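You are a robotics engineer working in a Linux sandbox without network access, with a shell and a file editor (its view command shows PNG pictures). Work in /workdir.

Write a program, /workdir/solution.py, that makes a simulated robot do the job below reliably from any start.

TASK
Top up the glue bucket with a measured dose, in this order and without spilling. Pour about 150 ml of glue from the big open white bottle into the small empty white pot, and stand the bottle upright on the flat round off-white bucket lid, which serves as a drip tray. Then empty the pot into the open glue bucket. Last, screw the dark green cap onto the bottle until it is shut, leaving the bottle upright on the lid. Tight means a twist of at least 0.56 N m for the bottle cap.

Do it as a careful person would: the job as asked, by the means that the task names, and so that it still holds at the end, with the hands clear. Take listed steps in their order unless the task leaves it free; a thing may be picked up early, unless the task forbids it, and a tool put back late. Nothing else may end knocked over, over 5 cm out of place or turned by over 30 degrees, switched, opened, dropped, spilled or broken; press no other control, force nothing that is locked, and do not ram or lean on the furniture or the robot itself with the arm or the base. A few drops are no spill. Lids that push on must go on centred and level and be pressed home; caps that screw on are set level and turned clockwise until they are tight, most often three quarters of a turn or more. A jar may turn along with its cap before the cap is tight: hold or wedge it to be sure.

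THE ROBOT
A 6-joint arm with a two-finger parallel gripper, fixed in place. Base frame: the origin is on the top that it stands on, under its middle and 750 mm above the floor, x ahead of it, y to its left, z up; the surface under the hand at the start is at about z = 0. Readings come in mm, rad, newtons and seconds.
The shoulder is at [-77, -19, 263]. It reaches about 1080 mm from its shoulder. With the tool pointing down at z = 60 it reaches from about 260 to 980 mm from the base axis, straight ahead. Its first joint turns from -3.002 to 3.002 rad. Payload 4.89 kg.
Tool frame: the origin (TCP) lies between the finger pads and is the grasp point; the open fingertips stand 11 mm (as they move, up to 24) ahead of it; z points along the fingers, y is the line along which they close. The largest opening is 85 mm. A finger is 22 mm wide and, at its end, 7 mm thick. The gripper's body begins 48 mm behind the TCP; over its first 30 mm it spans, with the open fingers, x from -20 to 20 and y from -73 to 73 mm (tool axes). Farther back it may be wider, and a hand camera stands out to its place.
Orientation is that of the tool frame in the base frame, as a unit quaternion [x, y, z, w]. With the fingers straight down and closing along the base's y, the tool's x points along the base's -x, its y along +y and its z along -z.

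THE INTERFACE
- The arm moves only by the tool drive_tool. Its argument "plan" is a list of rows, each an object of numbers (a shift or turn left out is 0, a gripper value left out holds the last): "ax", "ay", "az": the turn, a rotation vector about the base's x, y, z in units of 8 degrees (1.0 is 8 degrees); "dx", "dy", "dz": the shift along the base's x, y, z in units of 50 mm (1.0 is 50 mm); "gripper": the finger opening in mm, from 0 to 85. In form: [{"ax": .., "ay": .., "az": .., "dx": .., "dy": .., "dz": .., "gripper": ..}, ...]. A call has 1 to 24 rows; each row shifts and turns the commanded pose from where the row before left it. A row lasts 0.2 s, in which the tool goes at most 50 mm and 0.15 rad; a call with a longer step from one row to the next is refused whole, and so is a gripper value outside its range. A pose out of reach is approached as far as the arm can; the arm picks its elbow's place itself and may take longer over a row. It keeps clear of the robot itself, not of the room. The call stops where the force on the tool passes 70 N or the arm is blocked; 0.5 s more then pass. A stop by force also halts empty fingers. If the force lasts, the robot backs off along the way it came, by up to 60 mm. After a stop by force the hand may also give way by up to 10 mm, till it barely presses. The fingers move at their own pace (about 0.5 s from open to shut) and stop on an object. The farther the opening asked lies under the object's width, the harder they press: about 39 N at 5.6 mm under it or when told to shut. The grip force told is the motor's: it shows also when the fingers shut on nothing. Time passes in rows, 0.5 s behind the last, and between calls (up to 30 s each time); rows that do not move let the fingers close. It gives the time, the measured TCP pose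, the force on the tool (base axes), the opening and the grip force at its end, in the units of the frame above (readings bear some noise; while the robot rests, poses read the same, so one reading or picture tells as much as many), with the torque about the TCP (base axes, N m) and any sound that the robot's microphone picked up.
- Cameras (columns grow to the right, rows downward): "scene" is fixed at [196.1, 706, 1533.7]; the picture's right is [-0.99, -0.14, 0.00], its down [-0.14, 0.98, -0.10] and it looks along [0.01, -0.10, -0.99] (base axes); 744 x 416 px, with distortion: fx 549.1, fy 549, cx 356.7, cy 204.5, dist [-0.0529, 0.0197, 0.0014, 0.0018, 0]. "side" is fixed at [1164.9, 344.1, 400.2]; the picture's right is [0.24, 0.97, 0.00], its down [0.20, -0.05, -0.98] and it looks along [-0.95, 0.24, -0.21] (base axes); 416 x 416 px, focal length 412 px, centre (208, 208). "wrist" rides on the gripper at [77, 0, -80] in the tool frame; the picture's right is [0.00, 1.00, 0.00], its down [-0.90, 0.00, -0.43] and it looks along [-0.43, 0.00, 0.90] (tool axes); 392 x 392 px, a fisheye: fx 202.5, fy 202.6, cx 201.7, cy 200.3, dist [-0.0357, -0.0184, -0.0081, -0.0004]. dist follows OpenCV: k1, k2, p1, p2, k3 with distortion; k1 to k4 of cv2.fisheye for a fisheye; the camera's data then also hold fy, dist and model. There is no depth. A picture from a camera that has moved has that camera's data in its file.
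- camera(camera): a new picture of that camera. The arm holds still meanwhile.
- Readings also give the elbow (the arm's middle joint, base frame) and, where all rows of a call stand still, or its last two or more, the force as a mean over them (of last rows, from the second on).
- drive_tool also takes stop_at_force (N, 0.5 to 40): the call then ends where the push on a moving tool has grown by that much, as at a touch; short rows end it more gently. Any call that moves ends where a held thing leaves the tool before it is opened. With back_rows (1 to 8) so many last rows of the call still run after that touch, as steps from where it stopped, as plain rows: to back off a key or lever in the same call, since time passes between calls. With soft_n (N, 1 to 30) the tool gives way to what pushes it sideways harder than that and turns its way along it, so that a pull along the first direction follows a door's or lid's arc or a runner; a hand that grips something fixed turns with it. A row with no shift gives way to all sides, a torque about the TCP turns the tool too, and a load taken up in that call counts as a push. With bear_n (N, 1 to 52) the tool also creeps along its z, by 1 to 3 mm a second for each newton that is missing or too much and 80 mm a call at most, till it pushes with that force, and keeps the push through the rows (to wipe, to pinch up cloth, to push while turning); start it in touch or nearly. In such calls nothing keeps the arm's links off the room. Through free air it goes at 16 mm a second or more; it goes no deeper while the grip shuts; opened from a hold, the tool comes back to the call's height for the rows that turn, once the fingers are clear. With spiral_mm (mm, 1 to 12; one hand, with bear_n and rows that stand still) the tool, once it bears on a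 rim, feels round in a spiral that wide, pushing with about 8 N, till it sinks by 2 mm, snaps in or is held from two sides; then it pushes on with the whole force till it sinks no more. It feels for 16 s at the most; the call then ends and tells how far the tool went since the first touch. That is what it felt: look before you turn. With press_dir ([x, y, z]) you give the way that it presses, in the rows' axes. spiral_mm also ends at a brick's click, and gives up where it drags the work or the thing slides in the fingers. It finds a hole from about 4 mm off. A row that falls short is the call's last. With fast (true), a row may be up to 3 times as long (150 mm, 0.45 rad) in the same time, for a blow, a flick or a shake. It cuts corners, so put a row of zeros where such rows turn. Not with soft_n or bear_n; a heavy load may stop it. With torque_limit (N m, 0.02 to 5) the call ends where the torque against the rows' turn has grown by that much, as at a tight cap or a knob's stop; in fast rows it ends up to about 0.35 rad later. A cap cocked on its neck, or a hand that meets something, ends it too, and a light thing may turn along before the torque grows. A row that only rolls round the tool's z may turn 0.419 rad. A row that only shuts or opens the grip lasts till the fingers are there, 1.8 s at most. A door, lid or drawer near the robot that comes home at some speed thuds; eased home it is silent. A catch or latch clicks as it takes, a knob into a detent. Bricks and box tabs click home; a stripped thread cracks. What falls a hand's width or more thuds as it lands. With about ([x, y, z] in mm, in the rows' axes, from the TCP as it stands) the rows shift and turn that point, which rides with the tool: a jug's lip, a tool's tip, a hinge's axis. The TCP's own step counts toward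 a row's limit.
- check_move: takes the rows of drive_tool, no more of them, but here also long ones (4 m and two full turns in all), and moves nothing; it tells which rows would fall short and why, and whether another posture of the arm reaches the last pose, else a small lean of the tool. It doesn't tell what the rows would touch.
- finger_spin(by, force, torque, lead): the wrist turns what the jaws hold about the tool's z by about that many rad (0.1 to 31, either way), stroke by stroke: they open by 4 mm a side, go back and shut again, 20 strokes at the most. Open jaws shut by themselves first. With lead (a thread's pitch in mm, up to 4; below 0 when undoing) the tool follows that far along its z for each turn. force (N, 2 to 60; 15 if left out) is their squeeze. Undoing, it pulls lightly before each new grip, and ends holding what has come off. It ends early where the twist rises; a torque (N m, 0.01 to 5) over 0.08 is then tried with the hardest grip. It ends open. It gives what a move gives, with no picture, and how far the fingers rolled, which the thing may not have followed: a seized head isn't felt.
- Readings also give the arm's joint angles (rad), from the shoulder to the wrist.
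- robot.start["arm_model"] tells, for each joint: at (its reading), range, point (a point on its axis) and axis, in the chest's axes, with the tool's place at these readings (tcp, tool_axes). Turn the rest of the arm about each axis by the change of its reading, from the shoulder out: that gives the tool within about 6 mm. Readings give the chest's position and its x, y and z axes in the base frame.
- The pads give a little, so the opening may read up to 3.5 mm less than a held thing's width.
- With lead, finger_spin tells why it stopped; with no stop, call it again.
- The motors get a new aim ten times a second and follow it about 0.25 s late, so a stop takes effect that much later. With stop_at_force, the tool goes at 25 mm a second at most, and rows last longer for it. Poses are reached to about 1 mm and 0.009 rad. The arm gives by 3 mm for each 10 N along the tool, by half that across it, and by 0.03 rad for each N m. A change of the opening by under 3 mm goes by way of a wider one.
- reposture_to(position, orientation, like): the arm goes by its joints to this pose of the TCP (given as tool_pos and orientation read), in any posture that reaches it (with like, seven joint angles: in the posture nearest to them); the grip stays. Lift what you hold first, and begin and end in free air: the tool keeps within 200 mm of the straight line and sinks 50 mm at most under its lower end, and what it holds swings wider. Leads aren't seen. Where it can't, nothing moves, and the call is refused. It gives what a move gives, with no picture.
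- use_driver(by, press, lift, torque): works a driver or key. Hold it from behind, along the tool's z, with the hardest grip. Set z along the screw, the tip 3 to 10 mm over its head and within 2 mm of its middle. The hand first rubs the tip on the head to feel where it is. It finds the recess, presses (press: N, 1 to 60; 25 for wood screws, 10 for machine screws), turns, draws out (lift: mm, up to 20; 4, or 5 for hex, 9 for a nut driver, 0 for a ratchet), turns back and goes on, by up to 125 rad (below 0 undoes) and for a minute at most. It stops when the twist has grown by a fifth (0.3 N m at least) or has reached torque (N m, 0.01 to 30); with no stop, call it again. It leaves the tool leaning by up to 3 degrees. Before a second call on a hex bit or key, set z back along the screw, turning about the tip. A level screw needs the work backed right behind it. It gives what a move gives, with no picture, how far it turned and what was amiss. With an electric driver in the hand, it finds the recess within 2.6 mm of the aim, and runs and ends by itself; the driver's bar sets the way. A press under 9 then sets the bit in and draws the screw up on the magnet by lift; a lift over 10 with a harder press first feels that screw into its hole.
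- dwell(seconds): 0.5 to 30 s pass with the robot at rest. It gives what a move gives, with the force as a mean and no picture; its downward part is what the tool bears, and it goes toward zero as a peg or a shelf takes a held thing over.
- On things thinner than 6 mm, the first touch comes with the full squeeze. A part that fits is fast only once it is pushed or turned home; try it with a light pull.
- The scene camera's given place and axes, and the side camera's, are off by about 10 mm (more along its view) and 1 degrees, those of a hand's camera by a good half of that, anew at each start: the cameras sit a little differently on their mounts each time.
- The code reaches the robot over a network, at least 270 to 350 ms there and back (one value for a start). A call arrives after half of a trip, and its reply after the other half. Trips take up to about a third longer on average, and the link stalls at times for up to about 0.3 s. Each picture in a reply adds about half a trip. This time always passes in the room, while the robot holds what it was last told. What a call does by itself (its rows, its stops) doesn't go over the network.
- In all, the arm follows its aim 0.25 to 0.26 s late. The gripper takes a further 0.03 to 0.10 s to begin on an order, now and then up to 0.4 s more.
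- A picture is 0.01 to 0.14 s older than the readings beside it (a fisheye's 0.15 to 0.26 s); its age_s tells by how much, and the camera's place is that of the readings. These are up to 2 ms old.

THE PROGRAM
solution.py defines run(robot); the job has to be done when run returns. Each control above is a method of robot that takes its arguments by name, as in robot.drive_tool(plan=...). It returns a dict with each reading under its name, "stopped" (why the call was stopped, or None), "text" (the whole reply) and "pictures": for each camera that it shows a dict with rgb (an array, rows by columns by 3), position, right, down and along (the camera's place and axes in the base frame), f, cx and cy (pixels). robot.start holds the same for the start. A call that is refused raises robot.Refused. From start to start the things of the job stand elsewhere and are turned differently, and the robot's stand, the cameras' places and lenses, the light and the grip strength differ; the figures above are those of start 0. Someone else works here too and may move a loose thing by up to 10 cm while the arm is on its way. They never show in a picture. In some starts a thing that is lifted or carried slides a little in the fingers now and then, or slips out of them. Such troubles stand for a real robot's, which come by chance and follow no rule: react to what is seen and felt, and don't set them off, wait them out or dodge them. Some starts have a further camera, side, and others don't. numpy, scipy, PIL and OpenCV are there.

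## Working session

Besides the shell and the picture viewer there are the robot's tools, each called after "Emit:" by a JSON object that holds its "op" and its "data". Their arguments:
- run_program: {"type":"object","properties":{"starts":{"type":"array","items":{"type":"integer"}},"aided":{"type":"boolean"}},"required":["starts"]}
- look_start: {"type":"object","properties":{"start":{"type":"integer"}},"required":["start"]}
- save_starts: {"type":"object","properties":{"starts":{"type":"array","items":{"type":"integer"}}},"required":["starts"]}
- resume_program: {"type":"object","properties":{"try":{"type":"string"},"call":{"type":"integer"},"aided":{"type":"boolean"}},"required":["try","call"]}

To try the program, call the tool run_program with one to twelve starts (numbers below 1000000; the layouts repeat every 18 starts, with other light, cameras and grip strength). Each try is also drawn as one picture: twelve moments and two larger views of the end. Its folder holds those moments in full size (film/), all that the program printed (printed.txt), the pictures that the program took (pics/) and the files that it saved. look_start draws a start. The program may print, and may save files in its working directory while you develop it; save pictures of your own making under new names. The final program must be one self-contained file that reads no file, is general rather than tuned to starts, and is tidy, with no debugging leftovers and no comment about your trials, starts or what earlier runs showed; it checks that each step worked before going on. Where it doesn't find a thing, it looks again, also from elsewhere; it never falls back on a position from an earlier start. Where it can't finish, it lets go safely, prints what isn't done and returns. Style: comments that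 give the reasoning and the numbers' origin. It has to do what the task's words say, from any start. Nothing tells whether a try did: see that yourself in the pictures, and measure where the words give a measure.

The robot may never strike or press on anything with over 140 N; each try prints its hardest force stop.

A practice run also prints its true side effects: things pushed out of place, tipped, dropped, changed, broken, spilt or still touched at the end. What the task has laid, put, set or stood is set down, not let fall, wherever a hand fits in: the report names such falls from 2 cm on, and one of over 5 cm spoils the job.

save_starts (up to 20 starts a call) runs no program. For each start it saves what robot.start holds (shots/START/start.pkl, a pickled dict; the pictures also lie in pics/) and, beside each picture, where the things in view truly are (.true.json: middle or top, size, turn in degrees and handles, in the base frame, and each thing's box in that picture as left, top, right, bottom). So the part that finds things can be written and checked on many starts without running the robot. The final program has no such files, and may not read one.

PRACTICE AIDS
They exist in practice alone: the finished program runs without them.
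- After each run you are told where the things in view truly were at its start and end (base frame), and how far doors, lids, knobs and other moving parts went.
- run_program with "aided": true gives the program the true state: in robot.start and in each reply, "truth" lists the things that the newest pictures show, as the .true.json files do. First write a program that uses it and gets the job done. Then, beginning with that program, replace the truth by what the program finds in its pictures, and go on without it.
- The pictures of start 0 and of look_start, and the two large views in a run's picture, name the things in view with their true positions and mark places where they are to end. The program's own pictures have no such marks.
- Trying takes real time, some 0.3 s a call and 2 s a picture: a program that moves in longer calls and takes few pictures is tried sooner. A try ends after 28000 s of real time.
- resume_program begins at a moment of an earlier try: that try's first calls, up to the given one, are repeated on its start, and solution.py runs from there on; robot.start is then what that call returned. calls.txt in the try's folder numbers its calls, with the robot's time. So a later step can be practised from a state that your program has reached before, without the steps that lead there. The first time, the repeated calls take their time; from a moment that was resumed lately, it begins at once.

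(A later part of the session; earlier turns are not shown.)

Emit:
{"op": "run_program", "data": {"starts": [108,109,110,111,112,113,114,115,116,117,118,119], "aided": false}}

```text
start 108: the program ran to its end; ended at 576 s after 283 calls; force stops 0; side effects: bucket lid was pushed out of place; picture: runs/047_start108/film.png
truly, at the start (base frame, mm): glue refill bottle middle [284.0, 853.0, 119.0], turned 54.0 degrees; glue pot middle [618.0, 678.0, 45.0], turned -1.0 degrees; bucket lid middle [288.0, 659.0, 5.0], turned -175.0 degrees; glue bucket middle [319.0, 323.0, 95.0], turned -172.0 degrees
truly, at the end (base frame, mm): glue refill bottle middle [326.0, 709.0, 128.0], turned 81.0 degrees; glue pot middle [67.0, 471.0, 45.0], turned -40.0 degrees; bucket lid middle [328.0, 711.0, 4.0], turned 178.0 degrees; glue bucket middle [319.0, 323.0, 95.0], turned -172.0 degrees; bottle cap middle [326.0, 709.0, 243.0], turned -105.0 degrees; foil scrap middle [298.0, 484.0, 3.0], turned -180.0 degrees; empty sachet middle [452.0, 482.0, 5.0], its own corners [[430.0, 501.0, 0.0], [422.0, 476.0, 1.0], [471.0, 458.0, 4.0], [481.0, 492.0, 0.0]], 76% lying open; paper scrap middle [267.0, 459.0, 2.0], turned -180.0 degrees; paper scrap middle [133.0, 531.0, 2.0], turned -180.0 degrees
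truly, parts that move: bucket handle turns from -135 (shut) to 135 (open) degrees: -135 at the start, -135 to -135 on the way, -135 at the end
tighten_cap<close_bottle 5  p [323.7 706.  274.3] F [ 0.1 -1.2  9.4] T [-0.05  0.    0.  ] w 23.5 q6 -1.75 
# 548 push<tighten_cap<close_bottle 6  p [324.6 705.9 273.8] F [-1.8 -1.4 23.9] T [-0.17  0.09  0.  ] w 24.1 q6 -1.75 
# 550 push<tighten_cap<close_bottle 7  p [324.4 705.6 273.3] F [-1.6 -2.8 40.7] T [-0.09  0.07 -0.03] w 26.1 q6 -1.75 
# 552 push<twist_cap<tighten_cap 6  p [324.3 705.6 273.2] F [-2.7 -4.4 53.2] T [-0.1  0.1  0. ] w 27.6 q6 -1.75 
# 554 push<twist_cap<tighten_cap 5  p [324.1 705.3 272.9] F [-1.3 -3.7 58.2] T [ 0.11 -0.01  0.03] w 28.3 q6 -1.75 
# 555 push<twist_cap<tighten_cap 4  p [324.2 704.5 272.4] F [-0.5 -0.8 62. ] T [ 0.28 -0.04  0.02] w 29.3 q6 -1.76 
# 557 push<twist_cap<tighten_cap 4  p [324.3 704.6 272.4] F [-1.6 -1.  64. ] T [ 0.3  -0.06  0.01] w 29.8 q6 -1.76 
# 558 twist_cap<tighten_cap<close_bottle 3  p [324.  704.8 272.3] F [-1.9 -1.7 65.9] T [ 0.28 -0.1   0.39] w 29.8 q6 -1.68 
# 560 push<twist_cap<tighten_cap 4  p [323.8 704.6 272.3] F [ 0.   0.5 63.2] T [ 0.42 -0.11  0.14] w 30.0 q6 -1.67 
# 561 twist_cap<tighten_cap<close_bottle 3  p [323.5 705.  272.3] F [-0.3  1.2 65.2] T [ 0.37 -0.27  0.52] w 30.0 q6 -1.59 
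# 563 push<twist_cap<tighten_cap 4  p [323.5 705.3 272.4] F [ 0.3 -1.  65.7] T [ 0.36 -0.23  0.25] w 29.5 q6 -1.58 
# 564 twist_cap<tighten_cap<close_bottle 3  p [323.2 705.3 272.1] F [ 0.9 -0.8 65.9] T [ 0.26 -0.24  0.68] w 29.5 q6 -1.51 
# 566 push<twist_cap<tighten_cap 4  p [323.4 705.2 272.1] F [-1.8  0.1 64.9] T [ 0.31 -0.25  0.26] w 30.0 q6 -1.49 
# 568 twist_cap<tighten_cap<close_bottle 3  p [323.6 705.6 272.1] F [-0.9  1.7 63. ] T [ 0.32 -0.3   0.68] w 29.6 q6 -1.42 
# 570 retreat<tighten_cap<close_bottle 9  p [324.4 704.2 274.6] F [0.8 1.7 1.3] T [-0.02 -0.05  0.  ] w 23.4 q6 -1.42 STOP stopped in row 9: the held thing left the tool; the commanded pose is now the measured one
# 571 retreat<tighten_cap<close_bottle 2  p [323.8 704.8 280.4] F [-0.7 -0.2 -0.1] T [-0.01 -0.01 -0.02] w 23.4 q6 -1.42 
# 573 grip<tighten_cap<close_bottle 1  p [323.9 704.8 281.2] F [ 0.  -0.2 -0.2] T [-0.04  0.03  0.02] w 70.3 q6 -1.42 
# 574 retreat<tighten_cap<close_bottle 1  p [324.8 704.2 302.2] F [ 0.1  1.1 -0.9] T [ 0.01  0.01 -0.01] w 70.3 q6 -1.42 
Tightened the cap with 0.63 N m.
#      spot lid fish [326.5 711.    0. ] d [-1.4  2.1] sh 0.76 r 102.2 ok 
#      spot lid scene [328.1 709.3   0. ] d [0.2 0.3] sh 0.79 r 101.3 ok 
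# 576  2  p [322.8 702.6 364.2] F [0.  0.5 0.5] T [0.01 0.02 0.02] w 85.0 q6 -1.42 
Done.

start 109: the program ran to its end; ended at 484 s after 217 calls; force stops 0; side effects: none; picture: runs/047_start109/film.png
truly, at the start (base frame, mm): glue refill bottle middle [697.0, -521.0, 119.0], turned 40.0 degrees; glue pot middle [342.0, -412.0, 45.0], turned -152.0 degrees; bucket lid middle [495.0, -240.0, 5.0], turned -45.0 degrees; glue bucket middle [713.0, -38.0, 95.0], turned -37.0 degrees
truly, at the end (base frame, mm): glue refill bottle middle [493.0, -242.0, 128.0], turned -1.0 degrees; glue pot middle [780.0, -321.0, 45.0], turned -72.0 degrees; bucket lid middle [496.0, -242.0, 4.0], turned -46.0 degrees; glue bucket middle [713.0, -38.0, 95.0], turned -37.0 degrees; bottle cap middle [493.0, -242.0, 243.0], turned -21.0 degrees; foil scrap middle [615.0, -169.0, 3.0], turned -45.0 degrees; bucket handle middle [670.0, -6.0, 94.0], turned to -135.0 degrees (shut -135.0, open 135.0); empty sachet middle [506.0, -57.0, 5.0], its own corners [[509.0, -86.0, 0.0], [532.0, -73.0, 1.0], [510.0, -26.0, 4.0], [479.0, -43.0, 0.0]], 76% lying open; paper scrap middle [654.0, -170.0, 2.0], turned -45.0 degrees; paper scrap middle [698.0, -317.0, 2.0], turned -45.0 degrees; empty sachet middle [720.0, -222.0, 4.0], its own corners [[684.0, -206.0, 0.0], [695.0, -253.0, 3.0], [746.0, -237.0, 1.0], [744.0, -191.0, 0.0]], 95% lying open; wrapper scrap middle [566.0, -20.0, 3.0], turned -45.0 degrees
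truly, parts that move: bucket handle turns from -135 (shut) to 135 (open) degrees: -135 at the start, -135 to -135 on the way, -135 at the end
74.5] F [-0.7 -0.4  0.6] T [-0.01  0.    0.03] w 24.0 q6 -1.84 STOP stopped in row 7: the force on the tool changed by as much as was asked; the commanded pos
# 458 push<tighten_cap<close_bottle 5  p [ 490.2 -240.9  274. ] F [-0.6  1.4 11.7] T [ 0.04  0.   -0.01] w 24.0 q6 -1.85 
# 460 push<tighten_cap<close_bottle 6  p [ 490.3 -241.3  273.6] F [-0.4  2.4 25.6] T [0.16 0.08 0.02] w 24.7 q6 -1.85 
# 462 push<tighten_cap<close_bottle 6  p [ 490.5 -241.3  273.3] F [-2.2  3.5 46.6] T [ 0.23  0.26 -0.02] w 26.3 q6 -1.85 
# 463 push<twist_cap<tighten_cap 5  p [ 490.3 -240.9  273.2] F [-4.2  2.  58.1] T [0.2  0.2  0.01] w 26.3 q6 -1.85 
# 465 push<twist_cap<tighten_cap 4  p [ 490.  -241.1  272.8] F [-4.   3.3 63.7] T [ 0.13  0.   -0.03] w 27.4 q6 -1.85 
# 466 twist_cap<tighten_cap<close_bottle 3  p [ 490.4 -241.1  272.9] F [-2.6  2.6 63. ] T [ 0.04 -0.02  0.43] w 27.4 q6 -1.78 
# 468 push<twist_cap<tighten_cap 4  p [ 490.1 -241.1  272.7] F [ 0.2  2.4 63.4] T [ 0.02 -0.14  0.14] w 27.2 q6 -1.77 
# 469 twist_cap<tighten_cap<close_bottle 3  p [ 490.  -240.7  272.6] F [-1.2  1.7 64. ] T [-0.09 -0.1   0.56] w 28.3 q6 -1.70 
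# 471 push<twist_cap<tighten_cap 4  p [ 489.2 -240.4  272.6] F [ 1.7  0.2 65.6] T [-0.17 -0.21  0.21] w 28.7 q6 -1.68 
# 472 twist_cap<tighten_cap<close_bottle 3  p [ 489.4 -240.2  272.6] F [ 1.4 -0.2 65.3] T [-0.22 -0.19  0.66] w 28.7 q6 -1.60 
# 474 push<twist_cap<tighten_cap 4  p [ 489.7 -240.3  272.7] F [-0.6  0.2 66.4] T [-0.11 -0.16  0.32] w 28.2 q6 -1.59 
# 476 twist_cap<tighten_cap<close_bottle 3  p [ 489.7 -240.3  272.7] F [ 0.8  0.3 65.6] T [-0.21 -0.22  0.67] w 28.2 q6 -1.51 
# 478 retreat<tighten_cap<close_bottle 8  p [ 489.2 -239.1  274.8] F [ 0.1 -0.9  0. ] T [ 0.04 -0.02 -0.01] w 23.6 q6 -1.52 STOP stopped in row 8: the held thing left the tool; the commanded pose is now the measured one
# 479 retreat<tighten_cap<close_bottle 2  p [ 490.3 -240.6  281.5] F [-0.3  0.3  0.4] T [-0.04  0.01 -0.02] w 23.6 q6 -1.52 
# 480 grip<tighten_cap<close_bottle 1  p [ 490.3 -240.6  281.5] F [-0.3  0.2 -0.2] T [ 0.    0.   -0.03] w 70.1 q6 -1.52 
# 481 retreat<tighten_cap<close_bottle 1  p [ 490.2 -240.5  304.1] F [0.1 0.4 0.3] T [ 0.    0.02 -0.01] w 70.1 q6 -1.52 
Tightened the cap with 0.63 N m.
#      spot lid fish [ 495.8 -240.9    0. ] d [ 2.5 -0.6] sh 0.71 r 102.2 ok 
#      spot lid scene [ 494.1 -240.4    0. ] d [ 0.9 -0.1] sh 0.84 r 101.5 ok 
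# 484  2  p [ 489.2 -238.9  364.9] F [-0.7  0.4 -0.5] T [ 0.02 -0.03 -0.02] w 85.3 q6 -1.52 
Done.

start 110: the program ran to its end; ended at 467 s after 200 calls; force stops 0; side effects: none; picture: runs/047_start110/film.png
truly, at the start (base frame, mm): glue refill bottle middle [137.0, 880.0, 119.0], turned 99.0 degrees; glue pot middle [390.0, 830.0, 45.0], turned -63.0 degrees; bucket lid middle [280.0, 620.0, 5.0], turned -180.0 degrees; glue bucket middle [269.0, 323.0, 95.0], turned -172.0 degrees; honeycomb pad middle [399.0, 75.0, 314.0], turned -80.0 degrees; honeycomb pad middle [261.0, 93.0, 314.0], turned -83.0 degrees; honeycomb pad middle [404.0, 77.0, 284.0], turned -80.0 degrees; honeycomb pad middle [262.0, 96.0, 284.0], turned -84.0 degrees; honeycomb pad middle [405.0, 77.0, 254.0], turned -80.0 degrees; honeycomb pad middle [260.0, 93.0, 254.0], turned -82.0 degrees; honeycomb pad middle [403.0, 73.0, 224.0], turned -79.0 degrees; honeycomb pad middle [257.0, 94.0, 224.0], turned -83.0 degrees; honeycomb pad middle [408.0, 69.0, 194.0], turned -80.0 degrees; honeycomb pad middle [256.0, 96.0, 194.0], turned -83.0 degrees; honeycomb pad middle [405.0, 75.0, 164.0], turned -80.0 degrees; honeycomb pad middle [256.0, 99.0, 164.0], turned -84.0 degrees
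truly, at the end (base frame, mm): glue refill bottle middle [280.0, 624.0, 128.0], turned 151.0 degrees; glue pot middle [65.0, 504.0, 48.0], turned 65.0 degrees; bucket lid middle [280.0, 622.0, 4.0], turned 179.0 degrees; glue bucket middle [269.0, 323.0, 95.0], turned -172.0 degrees; bottle cap middle [280.0, 624.0, 243.0], turned -104.0 degrees; foil scrap middle [246.0, 485.0, 3.0], turned -180.0 degrees; bucket handle middle [322.0, 330.0, 94.0], turned to -135.0 degrees (shut -135.0, open 135.0); empty sachet middle [402.0, 482.0, 5.0], its own corners [[380.0, 501.0, 0.0], [372.0, 476.0, 1.0], [421.0, 458.0, 4.0], [431.0, 492.0, 0.0]], 76% lying open; paper scrap middle [83.0, 532.0, 2.0], turned -179.0 degrees; empty sachet middle [134.0, 448.0, 4.0], its own corners [[170.0, 462.0, 0.0], [130.0, 487.0, 3.0], [106.0, 440.0, 1.0], [139.0, 409.0, 0.0]], 95% lying open; wrapper scrap middle [385.0, 414.0, 3.0], turned 180.0 degrees
truly, parts that move: bucket handle turns from -135 (shut) to 135 (open) degrees: -135 at the start, -135 to -135 on the way, -135 at the end
7 STOP stopped in row 8: the force on the tool changed by as much as was asked; the commanded pos
# 437 push<tighten_cap<close_bottle 5  p [277.2 620.7 274.3] F [-0.7 -1.  10.2] T [-0.05  0.04  0.01] w 24.4 q6 -1.77 
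# 439 push<tighten_cap<close_bottle 6  p [277.2 620.5 273.7] F [-0.2 -1.1 24.6] T [-0.09  0.02 -0.02] w 23.6 q6 -1.77 
# 441 push<tighten_cap<close_bottle 6  p [277.5 620.8 273.5] F [-2.3 -3.2 44.8] T [-0.25  0.13 -0.01] w 23.6 q6 -1.77 
# 443 push<twist_cap<tighten_cap 6  p [277.6 621.3 273.5] F [-2.6 -4.1 55. ] T [-0.36  0.19  0.  ] w 23.8 q6 -1.77 
# 446 push<twist_cap<tighten_cap 5  p [277.  620.3 272.7] F [-1.7 -5.9 60.7] T [-0.18  0.19  0.  ] w 25.7 q6 -1.77 
# 447 push<twist_cap<tighten_cap 4  p [276.9 619.8 272.6] F [-1.2 -4.2 64.7] T [0.01 0.09 0.01] w 26.1 q6 -1.77 
# 449 twist_cap<tighten_cap<close_bottle 3  p [276.7 619.2 272.6] F [-2.9 -3.1 65.3] T [ 0.2  -0.04  0.44] w 26.1 q6 -1.70 
# 450 push<twist_cap<tighten_cap 4  p [276.7 618.9 272.6] F [-3.  -1.  63.7] T [ 0.34 -0.07  0.16] w 25.5 q6 -1.69 
# 452 twist_cap<tighten_cap<close_bottle 3  p [276.2 619.1 272.5] F [-0.1  0.  61.6] T [ 0.39 -0.22  0.54] w 26.2 q6 -1.61 
# 454 push<twist_cap<tighten_cap 4  p [276.4 619.3 272.5] F [-1.6  0.4 63.7] T [ 0.35 -0.18  0.22] w 26.2 q6 -1.60 
# 455 twist_cap<tighten_cap<close_bottle 3  p [276.3 619.7 272.4] F [-3.3 -0.1 65.9] T [ 0.32 -0.12  0.65] w 26.2 q6 -1.52 
# 456 push<twist_cap<tighten_cap 4  p [276.1 620.2 272.6] F [-0.9 -0.4 65.6] T [ 0.35 -0.19  0.27] w 26.2 q6 -1.51 
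# 458 twist_cap<tighten_cap<close_bottle 3  p [275.8 620.6 272.5] F [-0.4  0.4 64.1] T [ 0.38 -0.28  0.66] w 26.2 q6 -1.43 
# 461 retreat<tighten_cap<close_bottle 9  p [276.9 620.  275.5] F [-0.1  0.4 -0.4] T [-0.01 -0.02 -0.02] w 23.6 q6 -1.43 STOP stopped in row 9: the held thing left the tool; the commanded pose is now the measured one
# 462 retreat<tighten_cap<close_bottle 2  p [276.7 619.7 280.8] F [-0.7  1.   0.1] T [-0.02 -0.03  0.01] w 23.6 q6 -1.44 
# 463 grip<tighten_cap<close_bottle 1  p [276.6 619.7 280.7] F [ 0.1 -0.  -0. ] T [-0.04  0.01 -0.04] w 70.0 q6 -1.44 
# 464 retreat<tighten_cap<close_bottle 1  p [276.  620.6 302.5] F [-0.5 -0.2  0.1] T [ 0.   -0.01 -0.01] w 70.0 q6 -1.44 
Tightened the cap with 0.62 N m.
#      spot lid fish [278.1 621.6   0. ] d [0.5 1.5] sh 0.73 r 102.5 ok 
#      spot lid scene [278.3 621.1   0. ] d [0.7 0.9] sh 0.82 r 101.5 ok 
# 467  2  p [275.6 619.5 364. ] F [-0.6  0.2  0.3] T [ 0.   -0.01  0.01] w 85.0 q6 -1.44 
Done.

start 111: the program ran to its end; ended at 664 s after 368 calls; force stops 0; side effects: none; picture: runs/047_start111/film.png
truly, at the start (base frame, mm): glue refill bottle middle [198.0, 786.0, 119.0], turned -180.0 degrees; glue pot middle [441.0, 861.0, 45.0], turned 7.0 degrees; bucket lid middle [280.0, 620.0, 5.0], turned -180.0 degrees; glue bucket middle [269.0, 323.0, 95.0], turned -172.0 degrees
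truly, at the end (base frame, mm): glue refill bottle middle [253.0, 307.0, 129.0], turned 136.0 degrees; glue pot middle [64.0, 534.0, 48.0], turned 140.0 degrees; bucket lid middle [280.0, 620.0, 5.0], turned -180.0 degrees; glue bucket middle [269.0, 323.0, 95.0], turned -172.0 degrees
truly, parts that move: bucket handle turns from -135 (shut) to 135 (open) degrees: -135 at the start, -135 to -135 on the way, -135 at the end
le isn't to be seen standing anywhere near.
#    truth {}
#    truth {}
# 620 travel_to<travel<approach 17  p [  6.  180.1 285.5] F [0.  0.5 0.2] T [0.01 0.   0.02] w 85.2 q6 -0.16 
#      spot lid scene [280.5 618.6   0. ] d [ 0.2 -1.3] sh 1.00 r 101.5 ok 
#      spot bucket scene [269.  321.5   0. ] d [-0.   0.7] sh 0.93 r 93.3 ok 
#      spot pot scene [ 62.  535.4   0. ] d [ 0.1 -3.7] sh 0.97 r 53.8 ok 
#      spot cap scene [  0.7 828.4   0. ] d [-0.1  0.2] sh 1.00 r 21.7 ok 
#      spot bottle fish [ 43.1 105.3   0. ] d [16.2 13.9] sh 0.49 r 18.3 no 
# 624 go<approach<take 1  p [  6.  180.3 285.7] F [-0.   0.4  0.1] T [ 0.    0.   -0.04] w 85.2 q6 -0.17 
Looking for the bottle from elsewhere.
# 628 travel_to<travel<seek 15  p [-54.5 418.7 438.8] F [-1.3  0.3  0.3] T [ 0.    0.03 -0.01] w 85.2 q6 1.18 
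#      spot bottle fish [24.9 51.5  0. ] d [ -2.  -39.8] sh 0.49 r 16.2 no 
#      spot bottle scene [-56.9 150.5   0. ] d [-83.7  59.2] sh 0.53 r 20.1 no 
# 636 travel_to<travel<seek 25  p [-119.3  392.6  437.8] F [-0.4 -0.1  0.4] T [ 0.01 -0.03 -0.03] w 85.2 q6 -1.81 
#      spot bottle fish [40.4 64.9  0. ] d [ 13.5 -26.4] sh 0.57 r 14.7 no 
#      spot bottle scene [-61.7 150.    0. ] d [-88.5  58.7] sh 0.51 r 15.5 no 
# 639 travel_to<travel<seek 4  p [-120.1  392.9  529.7] F [-0.2  0.  -0.2] T [0.02 0.02 0.02] w 85.2 q6 -1.80 
#      spot bottle fish [49.2 55.   0. ] d [ 22.4 -36.3] sh 0.62 r 17.5 no 
#      spot bottle scene [-264.5  187.1    0. ] d [-291.3   95.8] sh 0.59 r 22.2 no 
# 648 travel_to<travel<seek 25  p [-53.9 415.6 526.8] F [0.3 0.2 0.2] T [0.01 0.02 0.01] w 85.2 q6 1.18 
#      spot bottle fish [26.8 59.9  0. ] d [ -0.  -31.4] sh 0.54 r 22.2 no 
#      spot bottle scene [-194.5  182.2    0. ] d [-221.3   90.9] sh 0.52 r 16.1 no 
# 652 travel_to<travel<seek 4  p [-52.4 415.7 637.1] F [ 0.3 -0.3  0.4] T [ 0.01 -0.03  0.01] w 85.2 q6 1.17 
#      spot bottle fish [  9.9 474.3   0. ] d [-17. 383.] sh 0.59 r 12.3 no 
#      spot bottle scene [-255.4  175.7    0. ] d [-282.3   84.4] sh 0.56 r 15.8 no 
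# 661 travel_to<travel<seek 25  p [-121.6  394.2  636.8] F [ 0.6 -0.2 -0.1] T [ 0.    0.02 -0.03] w 85.2 q6 -1.80 
#      spot bottle fish [  0.5 432.8   0. ] d [-26.3 341.5] sh 0.54 r 19.5 no 
Trouble while trying to pour 150 ml into the pot: the bottle isn't to be seen standing anywhere near.
#    truth {}
#    truth {}
Not done: pour 150 ml into the pot; stand the bottle on the lid; empty the pot into the bucket; screw the cap on tight.

start 112: the program ran to its end; ended at 707 s after 355 calls; force stops 0; side effects: none; picture: runs/047_start112/film.png
truly, at the start (base frame, mm): glue refill bottle middle [223.0, 821.0, 119.0], turned -10.0 degrees; glue pot middle [485.0, 673.0, 45.0], turned -151.0 degrees; bucket lid middle [280.0, 620.0, 5.0], turned -180.0 degrees; glue bucket middle [269.0, 323.0, 95.0], turned -172.0 degrees; honeycomb pad middle [399.0, 75.0, 314.0], turned -80.0 degrees; honeycomb pad middle [404.0, 77.0, 284.0], turned -80.0 degrees; honeycomb pad middle [405.0, 77.0, 254.0], turned -80.0 degrees; honeycomb pad middle [261.0, 93.0, 314.0], turned -83.0 degrees; honeycomb pad middle [262.0, 96.0, 284.0], turned -84.0 degrees; honeycomb pad middle [403.0, 73.0, 224.0], turned -79.0 degrees; honeycomb pad middle [260.0, 93.0, 254.0], turned -82.0 degrees; honeycomb pad middle [408.0, 69.0, 194.0], turned -80.0 degrees; honeycomb pad middle [257.0, 94.0, 224.0], turned -83.0 degrees; honeycomb pad middle [405.0, 75.0, 164.0], turned -80.0 degrees; honeycomb pad middle [256.0, 96.0, 194.0], turned -83.0 degrees; honeycomb pad middle [457.0, -111.0, 344.0], turned -81.0 degrees
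truly, at the end (base frame, mm): glue refill bottle middle [290.0, 624.0, 128.0], turned -86.0 degrees; glue pot middle [76.0, 537.0, 48.0], turned -157.0 degrees; bucket lid middle [282.0, 622.0, 4.0], turned 174.0 degrees; glue bucket middle [269.0, 323.0, 95.0], turned -172.0 degrees; bottle cap middle [290.0, 624.0, 243.0], turned -130.0 degrees; foil scrap middle [246.0, 485.0, 3.0], turned -180.0 degrees; bucket handle middle [322.0, 331.0, 94.0], turned to -135.0 degrees (shut -135.0, open 135.0); empty sachet middle [402.0, 482.0, 5.0], its own corners [[380.0, 501.0, 0.0], [372.0, 476.0, 1.0], [421.0, 458.0, 4.0], [431.0, 492.0, 0.0]], 76% lying open; paper scrap middle [84.0, 531.0, 2.0], turned -180.0 degrees; empty sachet middle [134.0, 448.0, 4.0], its own corners [[170.0, 462.0, 0.0], [130.0, 487.0, 3.0], [106.0, 440.0, 1.0], [139.0, 409.0, 0.0]], 95% lying open
truly, parts that move: bucket handle turns from -135 (shut) to 135 (open) degrees: -135 at the start, -135 to -135 on the way, -135 at the end
ommanded pos
# 677 push<tighten_cap<close_bottle 5  p [286.8 621.8 274.2] F [-0.1 -1.  10. ] T [-0.03  0.07  0.01] w 23.9 q6 1.37 
# 679 push<tighten_cap<close_bottle 6  p [287.1 621.6 273.8] F [-0.3 -1.7 24.5] T [-0.1   0.11  0.01] w 24.6 q6 1.37 
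# 681 push<tighten_cap<close_bottle 6  p [287.5 622.5 273.4] F [-2.5 -3.8 43. ] T [-0.22  0.28 -0.01] w 25.7 q6 1.36 
# 683 push<twist_cap<tighten_cap 6  p [286.9 621.9 273.2] F [-0.4 -4.6 54.7] T [-0.08  0.19  0.04] w 26.4 q6 1.36 
# 684 push<twist_cap<tighten_cap 5  p [286.9 621.7 272.9] F [-1.1 -3.6 61.6] T [-0.03  0.17  0.04] w 27.5 q6 1.36 
# 686 push<twist_cap<tighten_cap 4  p [286.8 621.1 272.5] F [-0.9 -1.1 63. ] T [0.08 0.13 0.04] w 28.2 q6 1.36 
# 688 push<twist_cap<tighten_cap 4  p [286.8 621.  272.4] F [-0.4 -0.6 65. ] T [0.18 0.15 0.03] w 28.5 q6 1.36 
# 689 twist_cap<tighten_cap<close_bottle 3  p [286.6 621.1 272.3] F [-2.7 -1.5 65.6] T [0.3  0.08 0.62] w 28.0 q6 1.44 
# 691 push<twist_cap<tighten_cap 4  p [286.4 621.1 272.2] F [-1.3 -1.  65.4] T [0.32 0.01 0.22] w 28.0 q6 1.45 
# 692 twist_cap<tighten_cap<close_bottle 3  p [285.7 621.2 272.3] F [-2.3  1.6 61.9] T [ 0.5  -0.15  0.51] w 27.7 q6 1.53 
# 694 push<twist_cap<tighten_cap 4  p [285.7 621.6 272.2] F [-1.1 -1.3 65. ] T [ 0.49 -0.22  0.21] w 27.7 q6 1.54 
# 695 twist_cap<tighten_cap<close_bottle 3  p [285.2 621.6 272.2] F [-0.3  2.3 63.7] T [ 0.61 -0.39  0.62] w 27.7 q6 1.62 
# 697 push<twist_cap<tighten_cap 4  p [285.6 621.8 272.1] F [-2.2  1.8 66.4] T [ 0.51 -0.35  0.25] w 28.2 q6 1.63 
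# 698 twist_cap<tighten_cap<close_bottle 3  p [285.7 622.9 271.7] F [-0.4  5.  64.8] T [ 0.49 -0.36  0.52] w 28.3 q6 1.71 
# 701 retreat<tighten_cap<close_bottle 9  p [287.5 622.4 275.6] F [-0.2  0.4 -0.3] T [ 0.   -0.02  0.  ] w 24.1 q6 1.72 STOP stopped in row 9: the held thing left the tool; the commanded pose is now the measured one
# 702 retreat<tighten_cap<close_bottle 2  p [288.1 622.6 280.9] F [ 0.4  0.6 -0.7] T [0.01 0.03 0.02] w 24.1 q6 1.71 
# 703 grip<tighten_cap<close_bottle 1  p [288.  622.6 280.8] F [ 0.  -0.2  0. ] T [ 0.   -0.02 -0.04] w 70.0 q6 1.71 
# 704 retreat<tighten_cap<close_bottle 1  p [287.8 623.3 303.4] F [-0.4  0.4  0.2] T [ 0.01 -0.04 -0.03] w 70.0 q6 1.71 
Tightened the cap with 0.59 N m.
#      spot lid fish [282.8 621.8   0. ] d [2.4 1.2] sh 0.70 r 102.2 ok 
#      spot lid scene [283.1 621.6   0. ] d [2.8 0.9] sh 0.77 r 101.4 ok 
# 707  2  p [286.5 620.6 364. ] F [ 0.   0.7 -1.1] T [ 0.01 -0.01 -0.01] w 85.1 q6 1.71 
Done.

start 113: the program ran to its end; ended at 510 s after 212 calls; force stops 0; side effects: none; picture: runs/047_start113/film.png
truly, at the start (base frame, mm): glue refill bottle middle [35.0, 656.0, 119.0], turned -174.0 degrees; glue pot middle [544.0, 859.0, 45.0], turned -49.0 degrees; bucket lid middle [215.0, 853.0, 5.0], turned -95.0 degrees; glue bucket middle [269.0, 323.0, 95.0], turned -172.0 degrees
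truly, at the end (base frame, mm): glue refill bottle middle [217.0, 845.0, 128.0], turned 110.0 degrees; glue pot middle [52.0, 509.0, 48.0], turned 110.0 degrees; bucket lid middle [216.0, 854.0, 4.0], turned -96.0 degrees; glue bucket middle [269.0, 323.0, 95.0], turned -172.0 degrees; bottle cap middle [217.0, 845.0, 243.0], turned -94.0 degrees
truly, parts that move: bucket handle turns from -135 (shut) to 135 (open) degrees: -135 at the start, -135 to -135 on the way, -135 at the end
en_cap<close_bottle 6  p [216.3 843.8 274. ] F [ 0.4 -0.3 21.3] T [-0.05 -0.01  0.01] w 24.7 q6 -1.73 
# 479 push<tighten_cap<close_bottle 7  p [216.6 843.7 273.6] F [-1.3 -2.2 37.6] T [-0.09  0.08 -0.01] w 25.9 q6 -1.74 
# 482 push<twist_cap<tighten_cap 6  p [216.4 843.8 273.2] F [-0.4 -4.3 50.8] T [-0.14  0.13  0.11] w 26.5 q6 -1.73 
# 483 push<twist_cap<tighten_cap 5  p [216.7 843.3 273. ] F [-1.8 -1.5 57.3] T [-0.09  0.06  0.  ] w 27.5 q6 -1.73 
# 485 push<twist_cap<tighten_cap 4  p [216.4 843.3 272.8] F [-0.6 -1.6 59.7] T [ 0.    0.   -0.01] w 27.6 q6 -1.73 
# 487 push<twist_cap<tighten_cap 4  p [216.3 843.3 272.7] F [-0.2 -1.9 62.8] T [ 0.03  0.   -0.03] w 28.0 q6 -1.73 
# 488 push<twist_cap<tighten_cap 4  p [216.2 842.9 272.5] F [-0.2  0.2 64.3] T [ 0.15  0.02 -0.01] w 28.8 q6 -1.73 
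# 490 twist_cap<tighten_cap<close_bottle 3  p [216.1 843.  272.5] F [ 0.4 -1.3 66.8] T [0.15 0.   0.4 ] w 29.3 q6 -1.66 
# 492 push<twist_cap<tighten_cap 4  p [216.1 843.  272.5] F [-0.3 -0.4 66. ] T [ 0.16 -0.01  0.16] w 29.3 q6 -1.65 
# 493 twist_cap<tighten_cap<close_bottle 3  p [215.9 843.4 272.5] F [-0.9 -1.3 66.6] T [0.1  0.04 0.56] w 28.9 q6 -1.57 
# 495 push<twist_cap<tighten_cap 4  p [215.8 843.2 272.3] F [-0.2 -0.6 66.5] T [ 0.2  -0.01  0.25] w 29.1 q6 -1.56 
# 496 twist_cap<tighten_cap<close_bottle 3  p [216.  843.2 272.3] F [-2.   1.2 66. ] T [ 0.21 -0.11  0.69] w 28.6 q6 -1.48 
# 498 push<twist_cap<tighten_cap 4  p [215.9 843.2 272.4] F [-0.2  1.1 64.4] T [ 0.22 -0.09  0.3 ] w 28.6 q6 -1.47 
# 500 twist_cap<tighten_cap<close_bottle 3  p [215.6 843.2 272.3] F [ 1.2  0.5 64.3] T [ 0.19 -0.14  0.62] w 28.6 q6 -1.39 
# 502 retreat<tighten_cap<close_bottle 10  p [216.1 842.6 274.7] F [ 0.1 -0.4  0.8] T [-0.01 -0.05  0.03] w 24.0 q6 -1.39 STOP stopped in row 10: the held thing left the tool; the commanded pose is now the measured on
# 504 retreat<tighten_cap<close_bottle 2  p [217.7 843.9 281.8] F [ 0.4 -0.2  0.1] T [ 0.01 -0.01  0.01] w 24.0 q6 -1.40 
# 505 grip<tighten_cap<close_bottle 1  p [217.5 843.9 281.7] F [-0.2 -0.1 -0. ] T [-0.01  0.01  0.  ] w 70.3 q6 -1.40 
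# 506 retreat<tighten_cap<close_bottle 1  p [216.  844.8 302.8] F [-0.3 -0.5  0.1] T [0.04 0.01 0.03] w 70.3 q6 -1.40 
Tightened the cap with 0.62 N m.
#      spot lid fish [215.3 854.7   0. ] d [-0.5 -1.3] sh 0.72 r 102.8 ok 
#      spot lid scene [256.6 816.    0. ] d [ 40.9 -40. ] sh 0.31 r 100.4 no 
# 510  2  p [215.8 842.1 362.4] F [ 0.1 -0.2  0.5] T [-0.01  0.01 -0.02] w 85.2 q6 -1.40 
Done.

start 114: the program ran to its end; ended at 546 s after 256 calls; force stops 0; side effects: none; picture: runs/047_start114/film.png
truly, at the start (base frame, mm): glue refill bottle middle [118.0, 893.0, 119.0], turned -4.0 degrees; glue pot middle [454.0, 875.0, 45.0], turned -147.0 degrees; bucket lid middle [280.0, 620.0, 5.0], turned 180.0 degrees; glue bucket middle [269.0, 323.0, 95.0], turned -172.0 degrees; honeycomb pad middle [261.0, 93.0, 314.0], turned -83.0 degrees; honeycomb pad middle [262.0, 96.0, 284.0], turned -84.0 degrees; honeycomb pad middle [399.0, 75.0, 314.0], turned -80.0 degrees; honeycomb pad middle [260.0, 93.0, 254.0], turned -82.0 degrees; honeycomb pad middle [404.0, 77.0, 284.0], turned -80.0 degrees; honeycomb pad middle [257.0, 94.0, 224.0], turned -83.0 degrees; honeycomb pad middle [405.0, 77.0, 254.0], turned -80.0 degrees; bucket handle middle [322.0, 330.0, 94.0], turned to -135.0 degrees (shut -135.0, open 135.0); honeycomb pad middle [256.0, 96.0, 194.0], turned -83.0 degrees; honeycomb pad middle [403.0, 73.0, 224.0], turned -79.0 degrees; honeycomb pad middle [256.0, 99.0, 164.0], turned -84.0 degrees; honeycomb pad middle [408.0, 69.0, 194.0], turned -80.0 degrees
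truly, at the end (base frame, mm): glue refill bottle middle [283.0, 618.0, 128.0], turned -20.0 degrees; glue pot middle [82.0, 509.0, 48.0], turned 173.0 degrees; bucket lid middle [281.0, 621.0, 4.0], turned 179.0 degrees; glue bucket middle [269.0, 323.0, 95.0], turned -172.0 degrees; bottle cap middle [283.0, 618.0, 243.0], turned -103.0 degrees; foil scrap middle [246.0, 485.0, 3.0], turned 180.0 degrees; bucket handle middle [322.0, 330.0, 94.0], turned to -135.0 degrees (shut -135.0, open 135.0); paper scrap middle [218.0, 458.0, 2.0], turned 180.0 degrees; empty sachet middle [402.0, 482.0, 5.0], its own corners [[380.0, 501.0, 0.0], [373.0, 475.0, 1.0], [421.0, 458.0, 4.0], [431.0, 491.0, 0.0]], 76% lying open; paper scrap middle [84.0, 529.0, 2.0], turned -180.0 degrees; empty sachet middle [134.0, 448.0, 4.0], its own corners [[171.0, 462.0, 0.0], [130.0, 487.0, 3.0], [105.0, 440.0, 0.0], [139.0, 408.0, 0.0]], 96% lying open; wrapper scrap middle [386.0, 414.0, 3.0], turned 180.0 degrees
truly, parts that move: bucket handle turns from -135 (shut) to 135 (open) degrees: -135 at the start, -135 to -135 on the way, -135 at the end
ghten_cap<close_bottle 5  p [281.  616.5 274.2] F [-0.5 -0.4 10. ] T [-0.07  0.03 -0.02] w 23.8 q6 -1.78 
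# 517 push<tighten_cap<close_bottle 6  p [281.3 616.5 273.9] F [-1.5 -1.5 24.1] T [-0.09  0.07  0.  ] w 24.4 q6 -1.78 
# 519 push<tighten_cap<close_bottle 6  p [281.5 616.5 273.5] F [-2.7 -2.8 43.1] T [-0.19  0.11  0.02] w 25.9 q6 -1.78 
# 521 push<twist_cap<tighten_cap 6  p [281.2 616.5 273. ] F [-1.4 -3.7 55.3] T [-0.11  0.09  0.  ] w 27.3 q6 -1.78 
# 523 push<twist_cap<tighten_cap 5  p [281.3 616.6 272.8] F [-1.6 -4.2 61.6] T [-0.05  0.1   0.  ] w 28.2 q6 -1.78 
# 524 push<twist_cap<tighten_cap 4  p [281.2 616.  272.6] F [-0.6 -0.9 62. ] T [ 0.12 -0.03 -0.01] w 28.3 q6 -1.78 
# 526 push<twist_cap<tighten_cap 4  p [281.2 615.8 272.3] F [-0.3 -0.2 63.8] T [0.13 0.   0.01] w 28.7 q6 -1.78 
# 528 twist_cap<tighten_cap<close_bottle 3  p [280.9 615.9 272.3] F [-0.6 -0.1 64.6] T [0.14 0.05 0.43] w 28.7 q6 -1.70 
# 529 push<twist_cap<tighten_cap 4  p [281.  615.9 272.3] F [-0.7 -0.6 65.8] T [ 0.17 -0.06  0.2 ] w 28.7 q6 -1.69 
# 530 twist_cap<tighten_cap<close_bottle 3  p [280.9 615.9 272.2] F [-1.8 -1.2 66.1] T [ 0.17 -0.1   0.57] w 29.1 q6 -1.61 
# 532 push<twist_cap<tighten_cap 4  p [280.8 615.9 272.2] F [ 0.4  0.4 65.5] T [ 0.22 -0.11  0.16] w 29.1 q6 -1.60 
# 534 twist_cap<tighten_cap<close_bottle 3  p [280.7 616.1 272.2] F [-1.3  0.4 64.4] T [ 0.26 -0.11  0.67] w 28.8 q6 -1.52 
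# 535 push<twist_cap<tighten_cap 4  p [280.8 616.1 272.2] F [-1.3  0.7 65.6] T [ 0.26 -0.14  0.19] w 28.8 q6 -1.51 
# 537 twist_cap<tighten_cap<close_bottle 3  p [280.2 616.  272.1] F [-1.   2.1 64.4] T [ 0.37 -0.35  0.59] w 28.8 q6 -1.44 
# 539 retreat<tighten_cap<close_bottle 9  p [280.3 615.1 274.8] F [-0.1 -1.1  0.1] T [-0.01  0.01  0.03] w 23.5 q6 -1.43 STOP stopped in row 9: the held thing left the tool; the commanded pose is now the measured one
# 540 retreat<tighten_cap<close_bottle 2  p [281.  616.2 281.4] F [ 0.7  0.1 -0.9] T [0.   0.01 0.01] w 23.5 q6 -1.44 
# 542 grip<tighten_cap<close_bottle 1  p [281.1 616.2 281.3] F [0.3 0.1 0. ] T [-0.01 -0.01  0.03] w 70.2 q6 -1.44 
# 543 retreat<tighten_cap<close_bottle 1  p [281.2 616.1 303.7] F [-0.6 -0.7  0.9] T [-0.02  0.    0.05] w 70.2 q6 -1.44 
Tightened the cap with 0.61 N m.
#      spot lid fish [279.8 620.2   0. ] d [-1.6  1.1] sh 0.68 r 102.5 ok 
#      spot lid scene [282.  618.8   0. ] d [ 0.7 -0.4] sh 0.73 r 101.2 ok 
# 546  2  p [280.1 613.5 363.8] F [ 0.  -1.1  0.6] T [-0.02  0.02  0.01] w 85.2 q6 -1.44 
Done.

start 115: the program ran to its end; ended at 553 s after 309 calls; force stops 0; side effects: spilled 10 ml or g; picture: runs/047_start115/film.png
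truly, at the start (base frame, mm): glue refill bottle middle [103.0, 824.0, 119.0], turned 173.0 degrees; glue pot middle [553.0, 797.0, 45.0], turned -97.0 degrees; bucket lid middle [291.0, 562.0, 5.0], turned 0.0 degrees; glue bucket middle [269.0, 273.0, 95.0], turned -172.0 degrees
truly, at the end (base frame, mm): glue refill bottle middle [241.0, 257.0, 128.0], turned 152.0 degrees; glue pot middle [129.0, 527.0, 47.0], turned -93.0 degrees; bucket lid middle [291.0, 562.0, 5.0], turned 0.0 degrees; glue bucket middle [268.0, 272.0, 95.0], turned -172.0 degrees
truly, parts that move: bucket handle turns from -135 (shut) to 135 (open) degrees: -135 at the start, -135 to -135 on the way, -135 at the end
[-51.6  56.1] sh 0.49 r 21.2 no 
# 512 go<approach<take 1  p [ 71.9 682.2 288.5] F [-0.3  0.1 -0.1] T [-0.03 -0.01 -0.03] w 85.4 q6 0.36 
Looking for the bottle from elsewhere.
# 515 travel_to<travel<seek 11  p [ 24.4 640.7 437.9] F [ 1.2 -0.2  0.2] T [0.01 0.01 0.03] w 85.4 q6 1.30 
#      spot bottle fish [-24.6 716.8   0. ] d [-13.2  79.7] sh 1.00 r 14.6 no 
#      spot bottle scene [-74.7 499.2   0. ] d [ -63.3 -137.8] sh 0.60 r 13.9 no 
# 523 travel_to<travel<seek 25  p [-46.7 633.8 437.4] F [ 0.7 -0.1  0.3] T [-0.03  0.   -0.03] w 85.4 q6 -1.72 
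#      spot bottle fish [ 13.8 714.3   0. ] d [25.2 77.2] sh 0.93 r 14.5 no 
#      spot bottle scene [-53.4 553.2   0. ] d [-42.  -83.8] sh 0.61 r 18.9 ok 
Trouble while trying to pour 150 ml into the pot: the bottle isn't where it was.
#    truth {}
#    truth {}
# 532 travel_to<travel<approach 22  p [ 21.2 612.  287.4] F [0.  0.4 0.6] T [-0.01 -0.04 -0.02] w 85.4 q6 0.30 
#      spot lid scene [290.4 560.3   0. ] d [ 0.3 -1.3] sh 0.51 r 101.4 no 
#      spot bucket scene [267.  270.1   0. ] d [-0.9 -0.8] sh 0.63 r 93.7 no 
#      spot pot scene [130.4 548.7   0. ] d [ 1.  19.6] sh 0.63 r 56.5 no 
#      spot cap fish [-62.8 675.5   0. ] d [ -63.4 -102.5] sh 0.36 r 23.1 no 
#      spot cap scene [  0.  778.3   0. ] d [-0.6  0.3] sh 0.98 r 21.5 ok 
#      spot bottle fish [ 32.3 606.2   0. ] d [85.7 53. ] sh 0.53 r 17.2 no 
# 536 go<approach<take 1  p [ 21.2 611.9 287.3] F [-0.4  0.1  0.2] T [ 0.01  0.01 -0.01] w 85.4 q6 0.30 
Looking for the bottle from elsewhere.
# 539 travel_to<travel<seek 11  p [-19.1 559.7 437.7] F [ 0.7  0.  -0.1] T [ 0.    0.02 -0.03] w 85.4 q6 1.27 
#      spot bottle fish [ 34.3 533.6   0. ] d [ 87.7 -19.6] sh 0.59 r 17.8 no 
#      spot bottle scene [-24.8 415.9   0. ] d [  28.6 -137.3] sh 0.48 r 17.8 no 
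# 548 travel_to<travel<seek 25  p [-88.3 546.3 437.8] F [0.4 1.  0.6] T [0.04 0.02 0.02] w 85.4 q6 -1.75 
#      spot bottle fish [ -4.8 679.    0. ] d [ 48.6 125.8] sh 0.78 r 15.5 no 
#      spot bottle scene [-118.1  422.     0. ] d [ -64.7 -131.2] sh 0.58 r 20.8 no 
# 551 travel_to<travel<seek 4  p [-87.4 545.6 527.9] F [-0.4 -0.2  0.1] T [-0.02 -0.01 -0.02] w 85.4 q6 -1.75 
#      spot bottle fish [ -4.1 692.1   0. ] d [ 49.3 138.9] sh 0.89 r 16.6 ok 
Trouble while trying to pour 150 ml into the pot: the bottle isn't where it was.
#    truth {}
#    truth {}
Not done: pour 150 ml into the pot; stand the bottle on the lid; empty the pot into the bucket; screw the cap on tight.

start 116: the program ran to its end; ended at 533 s after 238 calls; force stops 0; side effects: none; picture: runs/047_start116/film.png
truly, at the start (base frame, mm): glue refill bottle middle [207.0, 856.0, 119.0], turned -134.0 degrees; glue pot middle [478.0, 667.0, 45.0], turned 66.0 degrees; bucket lid middle [280.0, 620.0, 5.0], turned 180.0 degrees; glue bucket middle [269.0, 323.0, 95.0], turned -172.0 degrees; honeycomb pad middle [261.0, 93.0, 314.0], turned -83.0 degrees; honeycomb pad middle [399.0, 75.0, 314.0], turned -80.0 degrees; honeycomb pad middle [262.0, 96.0, 284.0], turned -84.0 degrees; honeycomb pad middle [404.0, 77.0, 284.0], turned -80.0 degrees; honeycomb pad middle [260.0, 93.0, 254.0], turned -82.0 degrees; honeycomb pad middle [405.0, 77.0, 254.0], turned -80.0 degrees; honeycomb pad middle [257.0, 94.0, 224.0], turned -83.0 degrees; honeycomb pad middle [403.0, 73.0, 224.0], turned -79.0 degrees; honeycomb pad middle [256.0, 96.0, 194.0], turned -83.0 degrees; honeycomb pad middle [408.0, 69.0, 194.0], turned -80.0 degrees; honeycomb pad middle [256.0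, 99.0, 164.0], turned -84.0 degrees; honeycomb pad middle [405.0, 75.0, 164.0], turned -80.0 degrees
truly, at the end (base frame, mm): glue refill bottle middle [286.0, 626.0, 128.0], turned 150.0 degrees; glue pot middle [80.0, 541.0, 48.0], turned 70.0 degrees; bucket lid middle [281.0, 621.0, 4.0], turned 179.0 degrees; glue bucket middle [269.0, 323.0, 95.0], turned -172.0 degrees; bottle cap middle [286.0, 626.0, 243.0], turned -105.0 degrees; foil scrap middle [246.0, 485.0, 3.0], turned 180.0 degrees; bucket handle middle [322.0, 330.0, 94.0], turned to -135.0 degrees (shut -135.0, open 135.0); empty sachet middle [402.0, 482.0, 5.0], its own corners [[380.0, 501.0, 0.0], [373.0, 475.0, 1.0], [421.0, 458.0, 4.0], [431.0, 491.0, 0.0]], 76% lying open; paper scrap middle [84.0, 528.0, 2.0], turned -180.0 degrees; empty sachet middle [134.0, 448.0, 4.0], its own corners [[170.0, 462.0, 0.0], [130.0, 487.0, 3.0], [106.0, 440.0, 1.0], [139.0, 409.0, 0.0]], 95% lying open; wrapper scrap middle [386.0, 414.0, 3.0], turned 180.0 degrees
truly, parts that move: bucket handle turns from -135 (shut) to 135 (open) degrees: -135 at the start, -135 to -135 on the way, -135 at the end
24.7 q6 -1.77 STOP stopped in row 7: the force on the tool changed by as much as was asked; the commanded pos
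# 503 push<tighten_cap<close_bottle 5  p [284.2 621.7 274.2] F [-1.1 -1.4 12.3] T [-0.09  0.07 -0.02] w 24.6 q6 -1.77 
# 505 push<tighten_cap<close_bottle 6  p [284.5 621.4 273.4] F [-2.5 -3.6 25.2] T [-0.21  0.17  0.  ] w 25.2 q6 -1.78 
# 507 push<tighten_cap<close_bottle 6  p [283.9 620.9 273.1] F [-1.1 -2.9 40.9] T [-0.17  0.16  0.  ] w 25.8 q6 -1.77 
# 509 push<twist_cap<tighten_cap 6  p [283.8 620.4 272.9] F [-2.2 -4.7 56.5] T [-0.04  0.2   0.01] w 25.8 q6 -1.78 
# 511 push<twist_cap<tighten_cap 5  p [283.9 620.4 272.7] F [-2.  -3.4 60. ] T [0.09 0.09 0.03] w 26.2 q6 -1.78 
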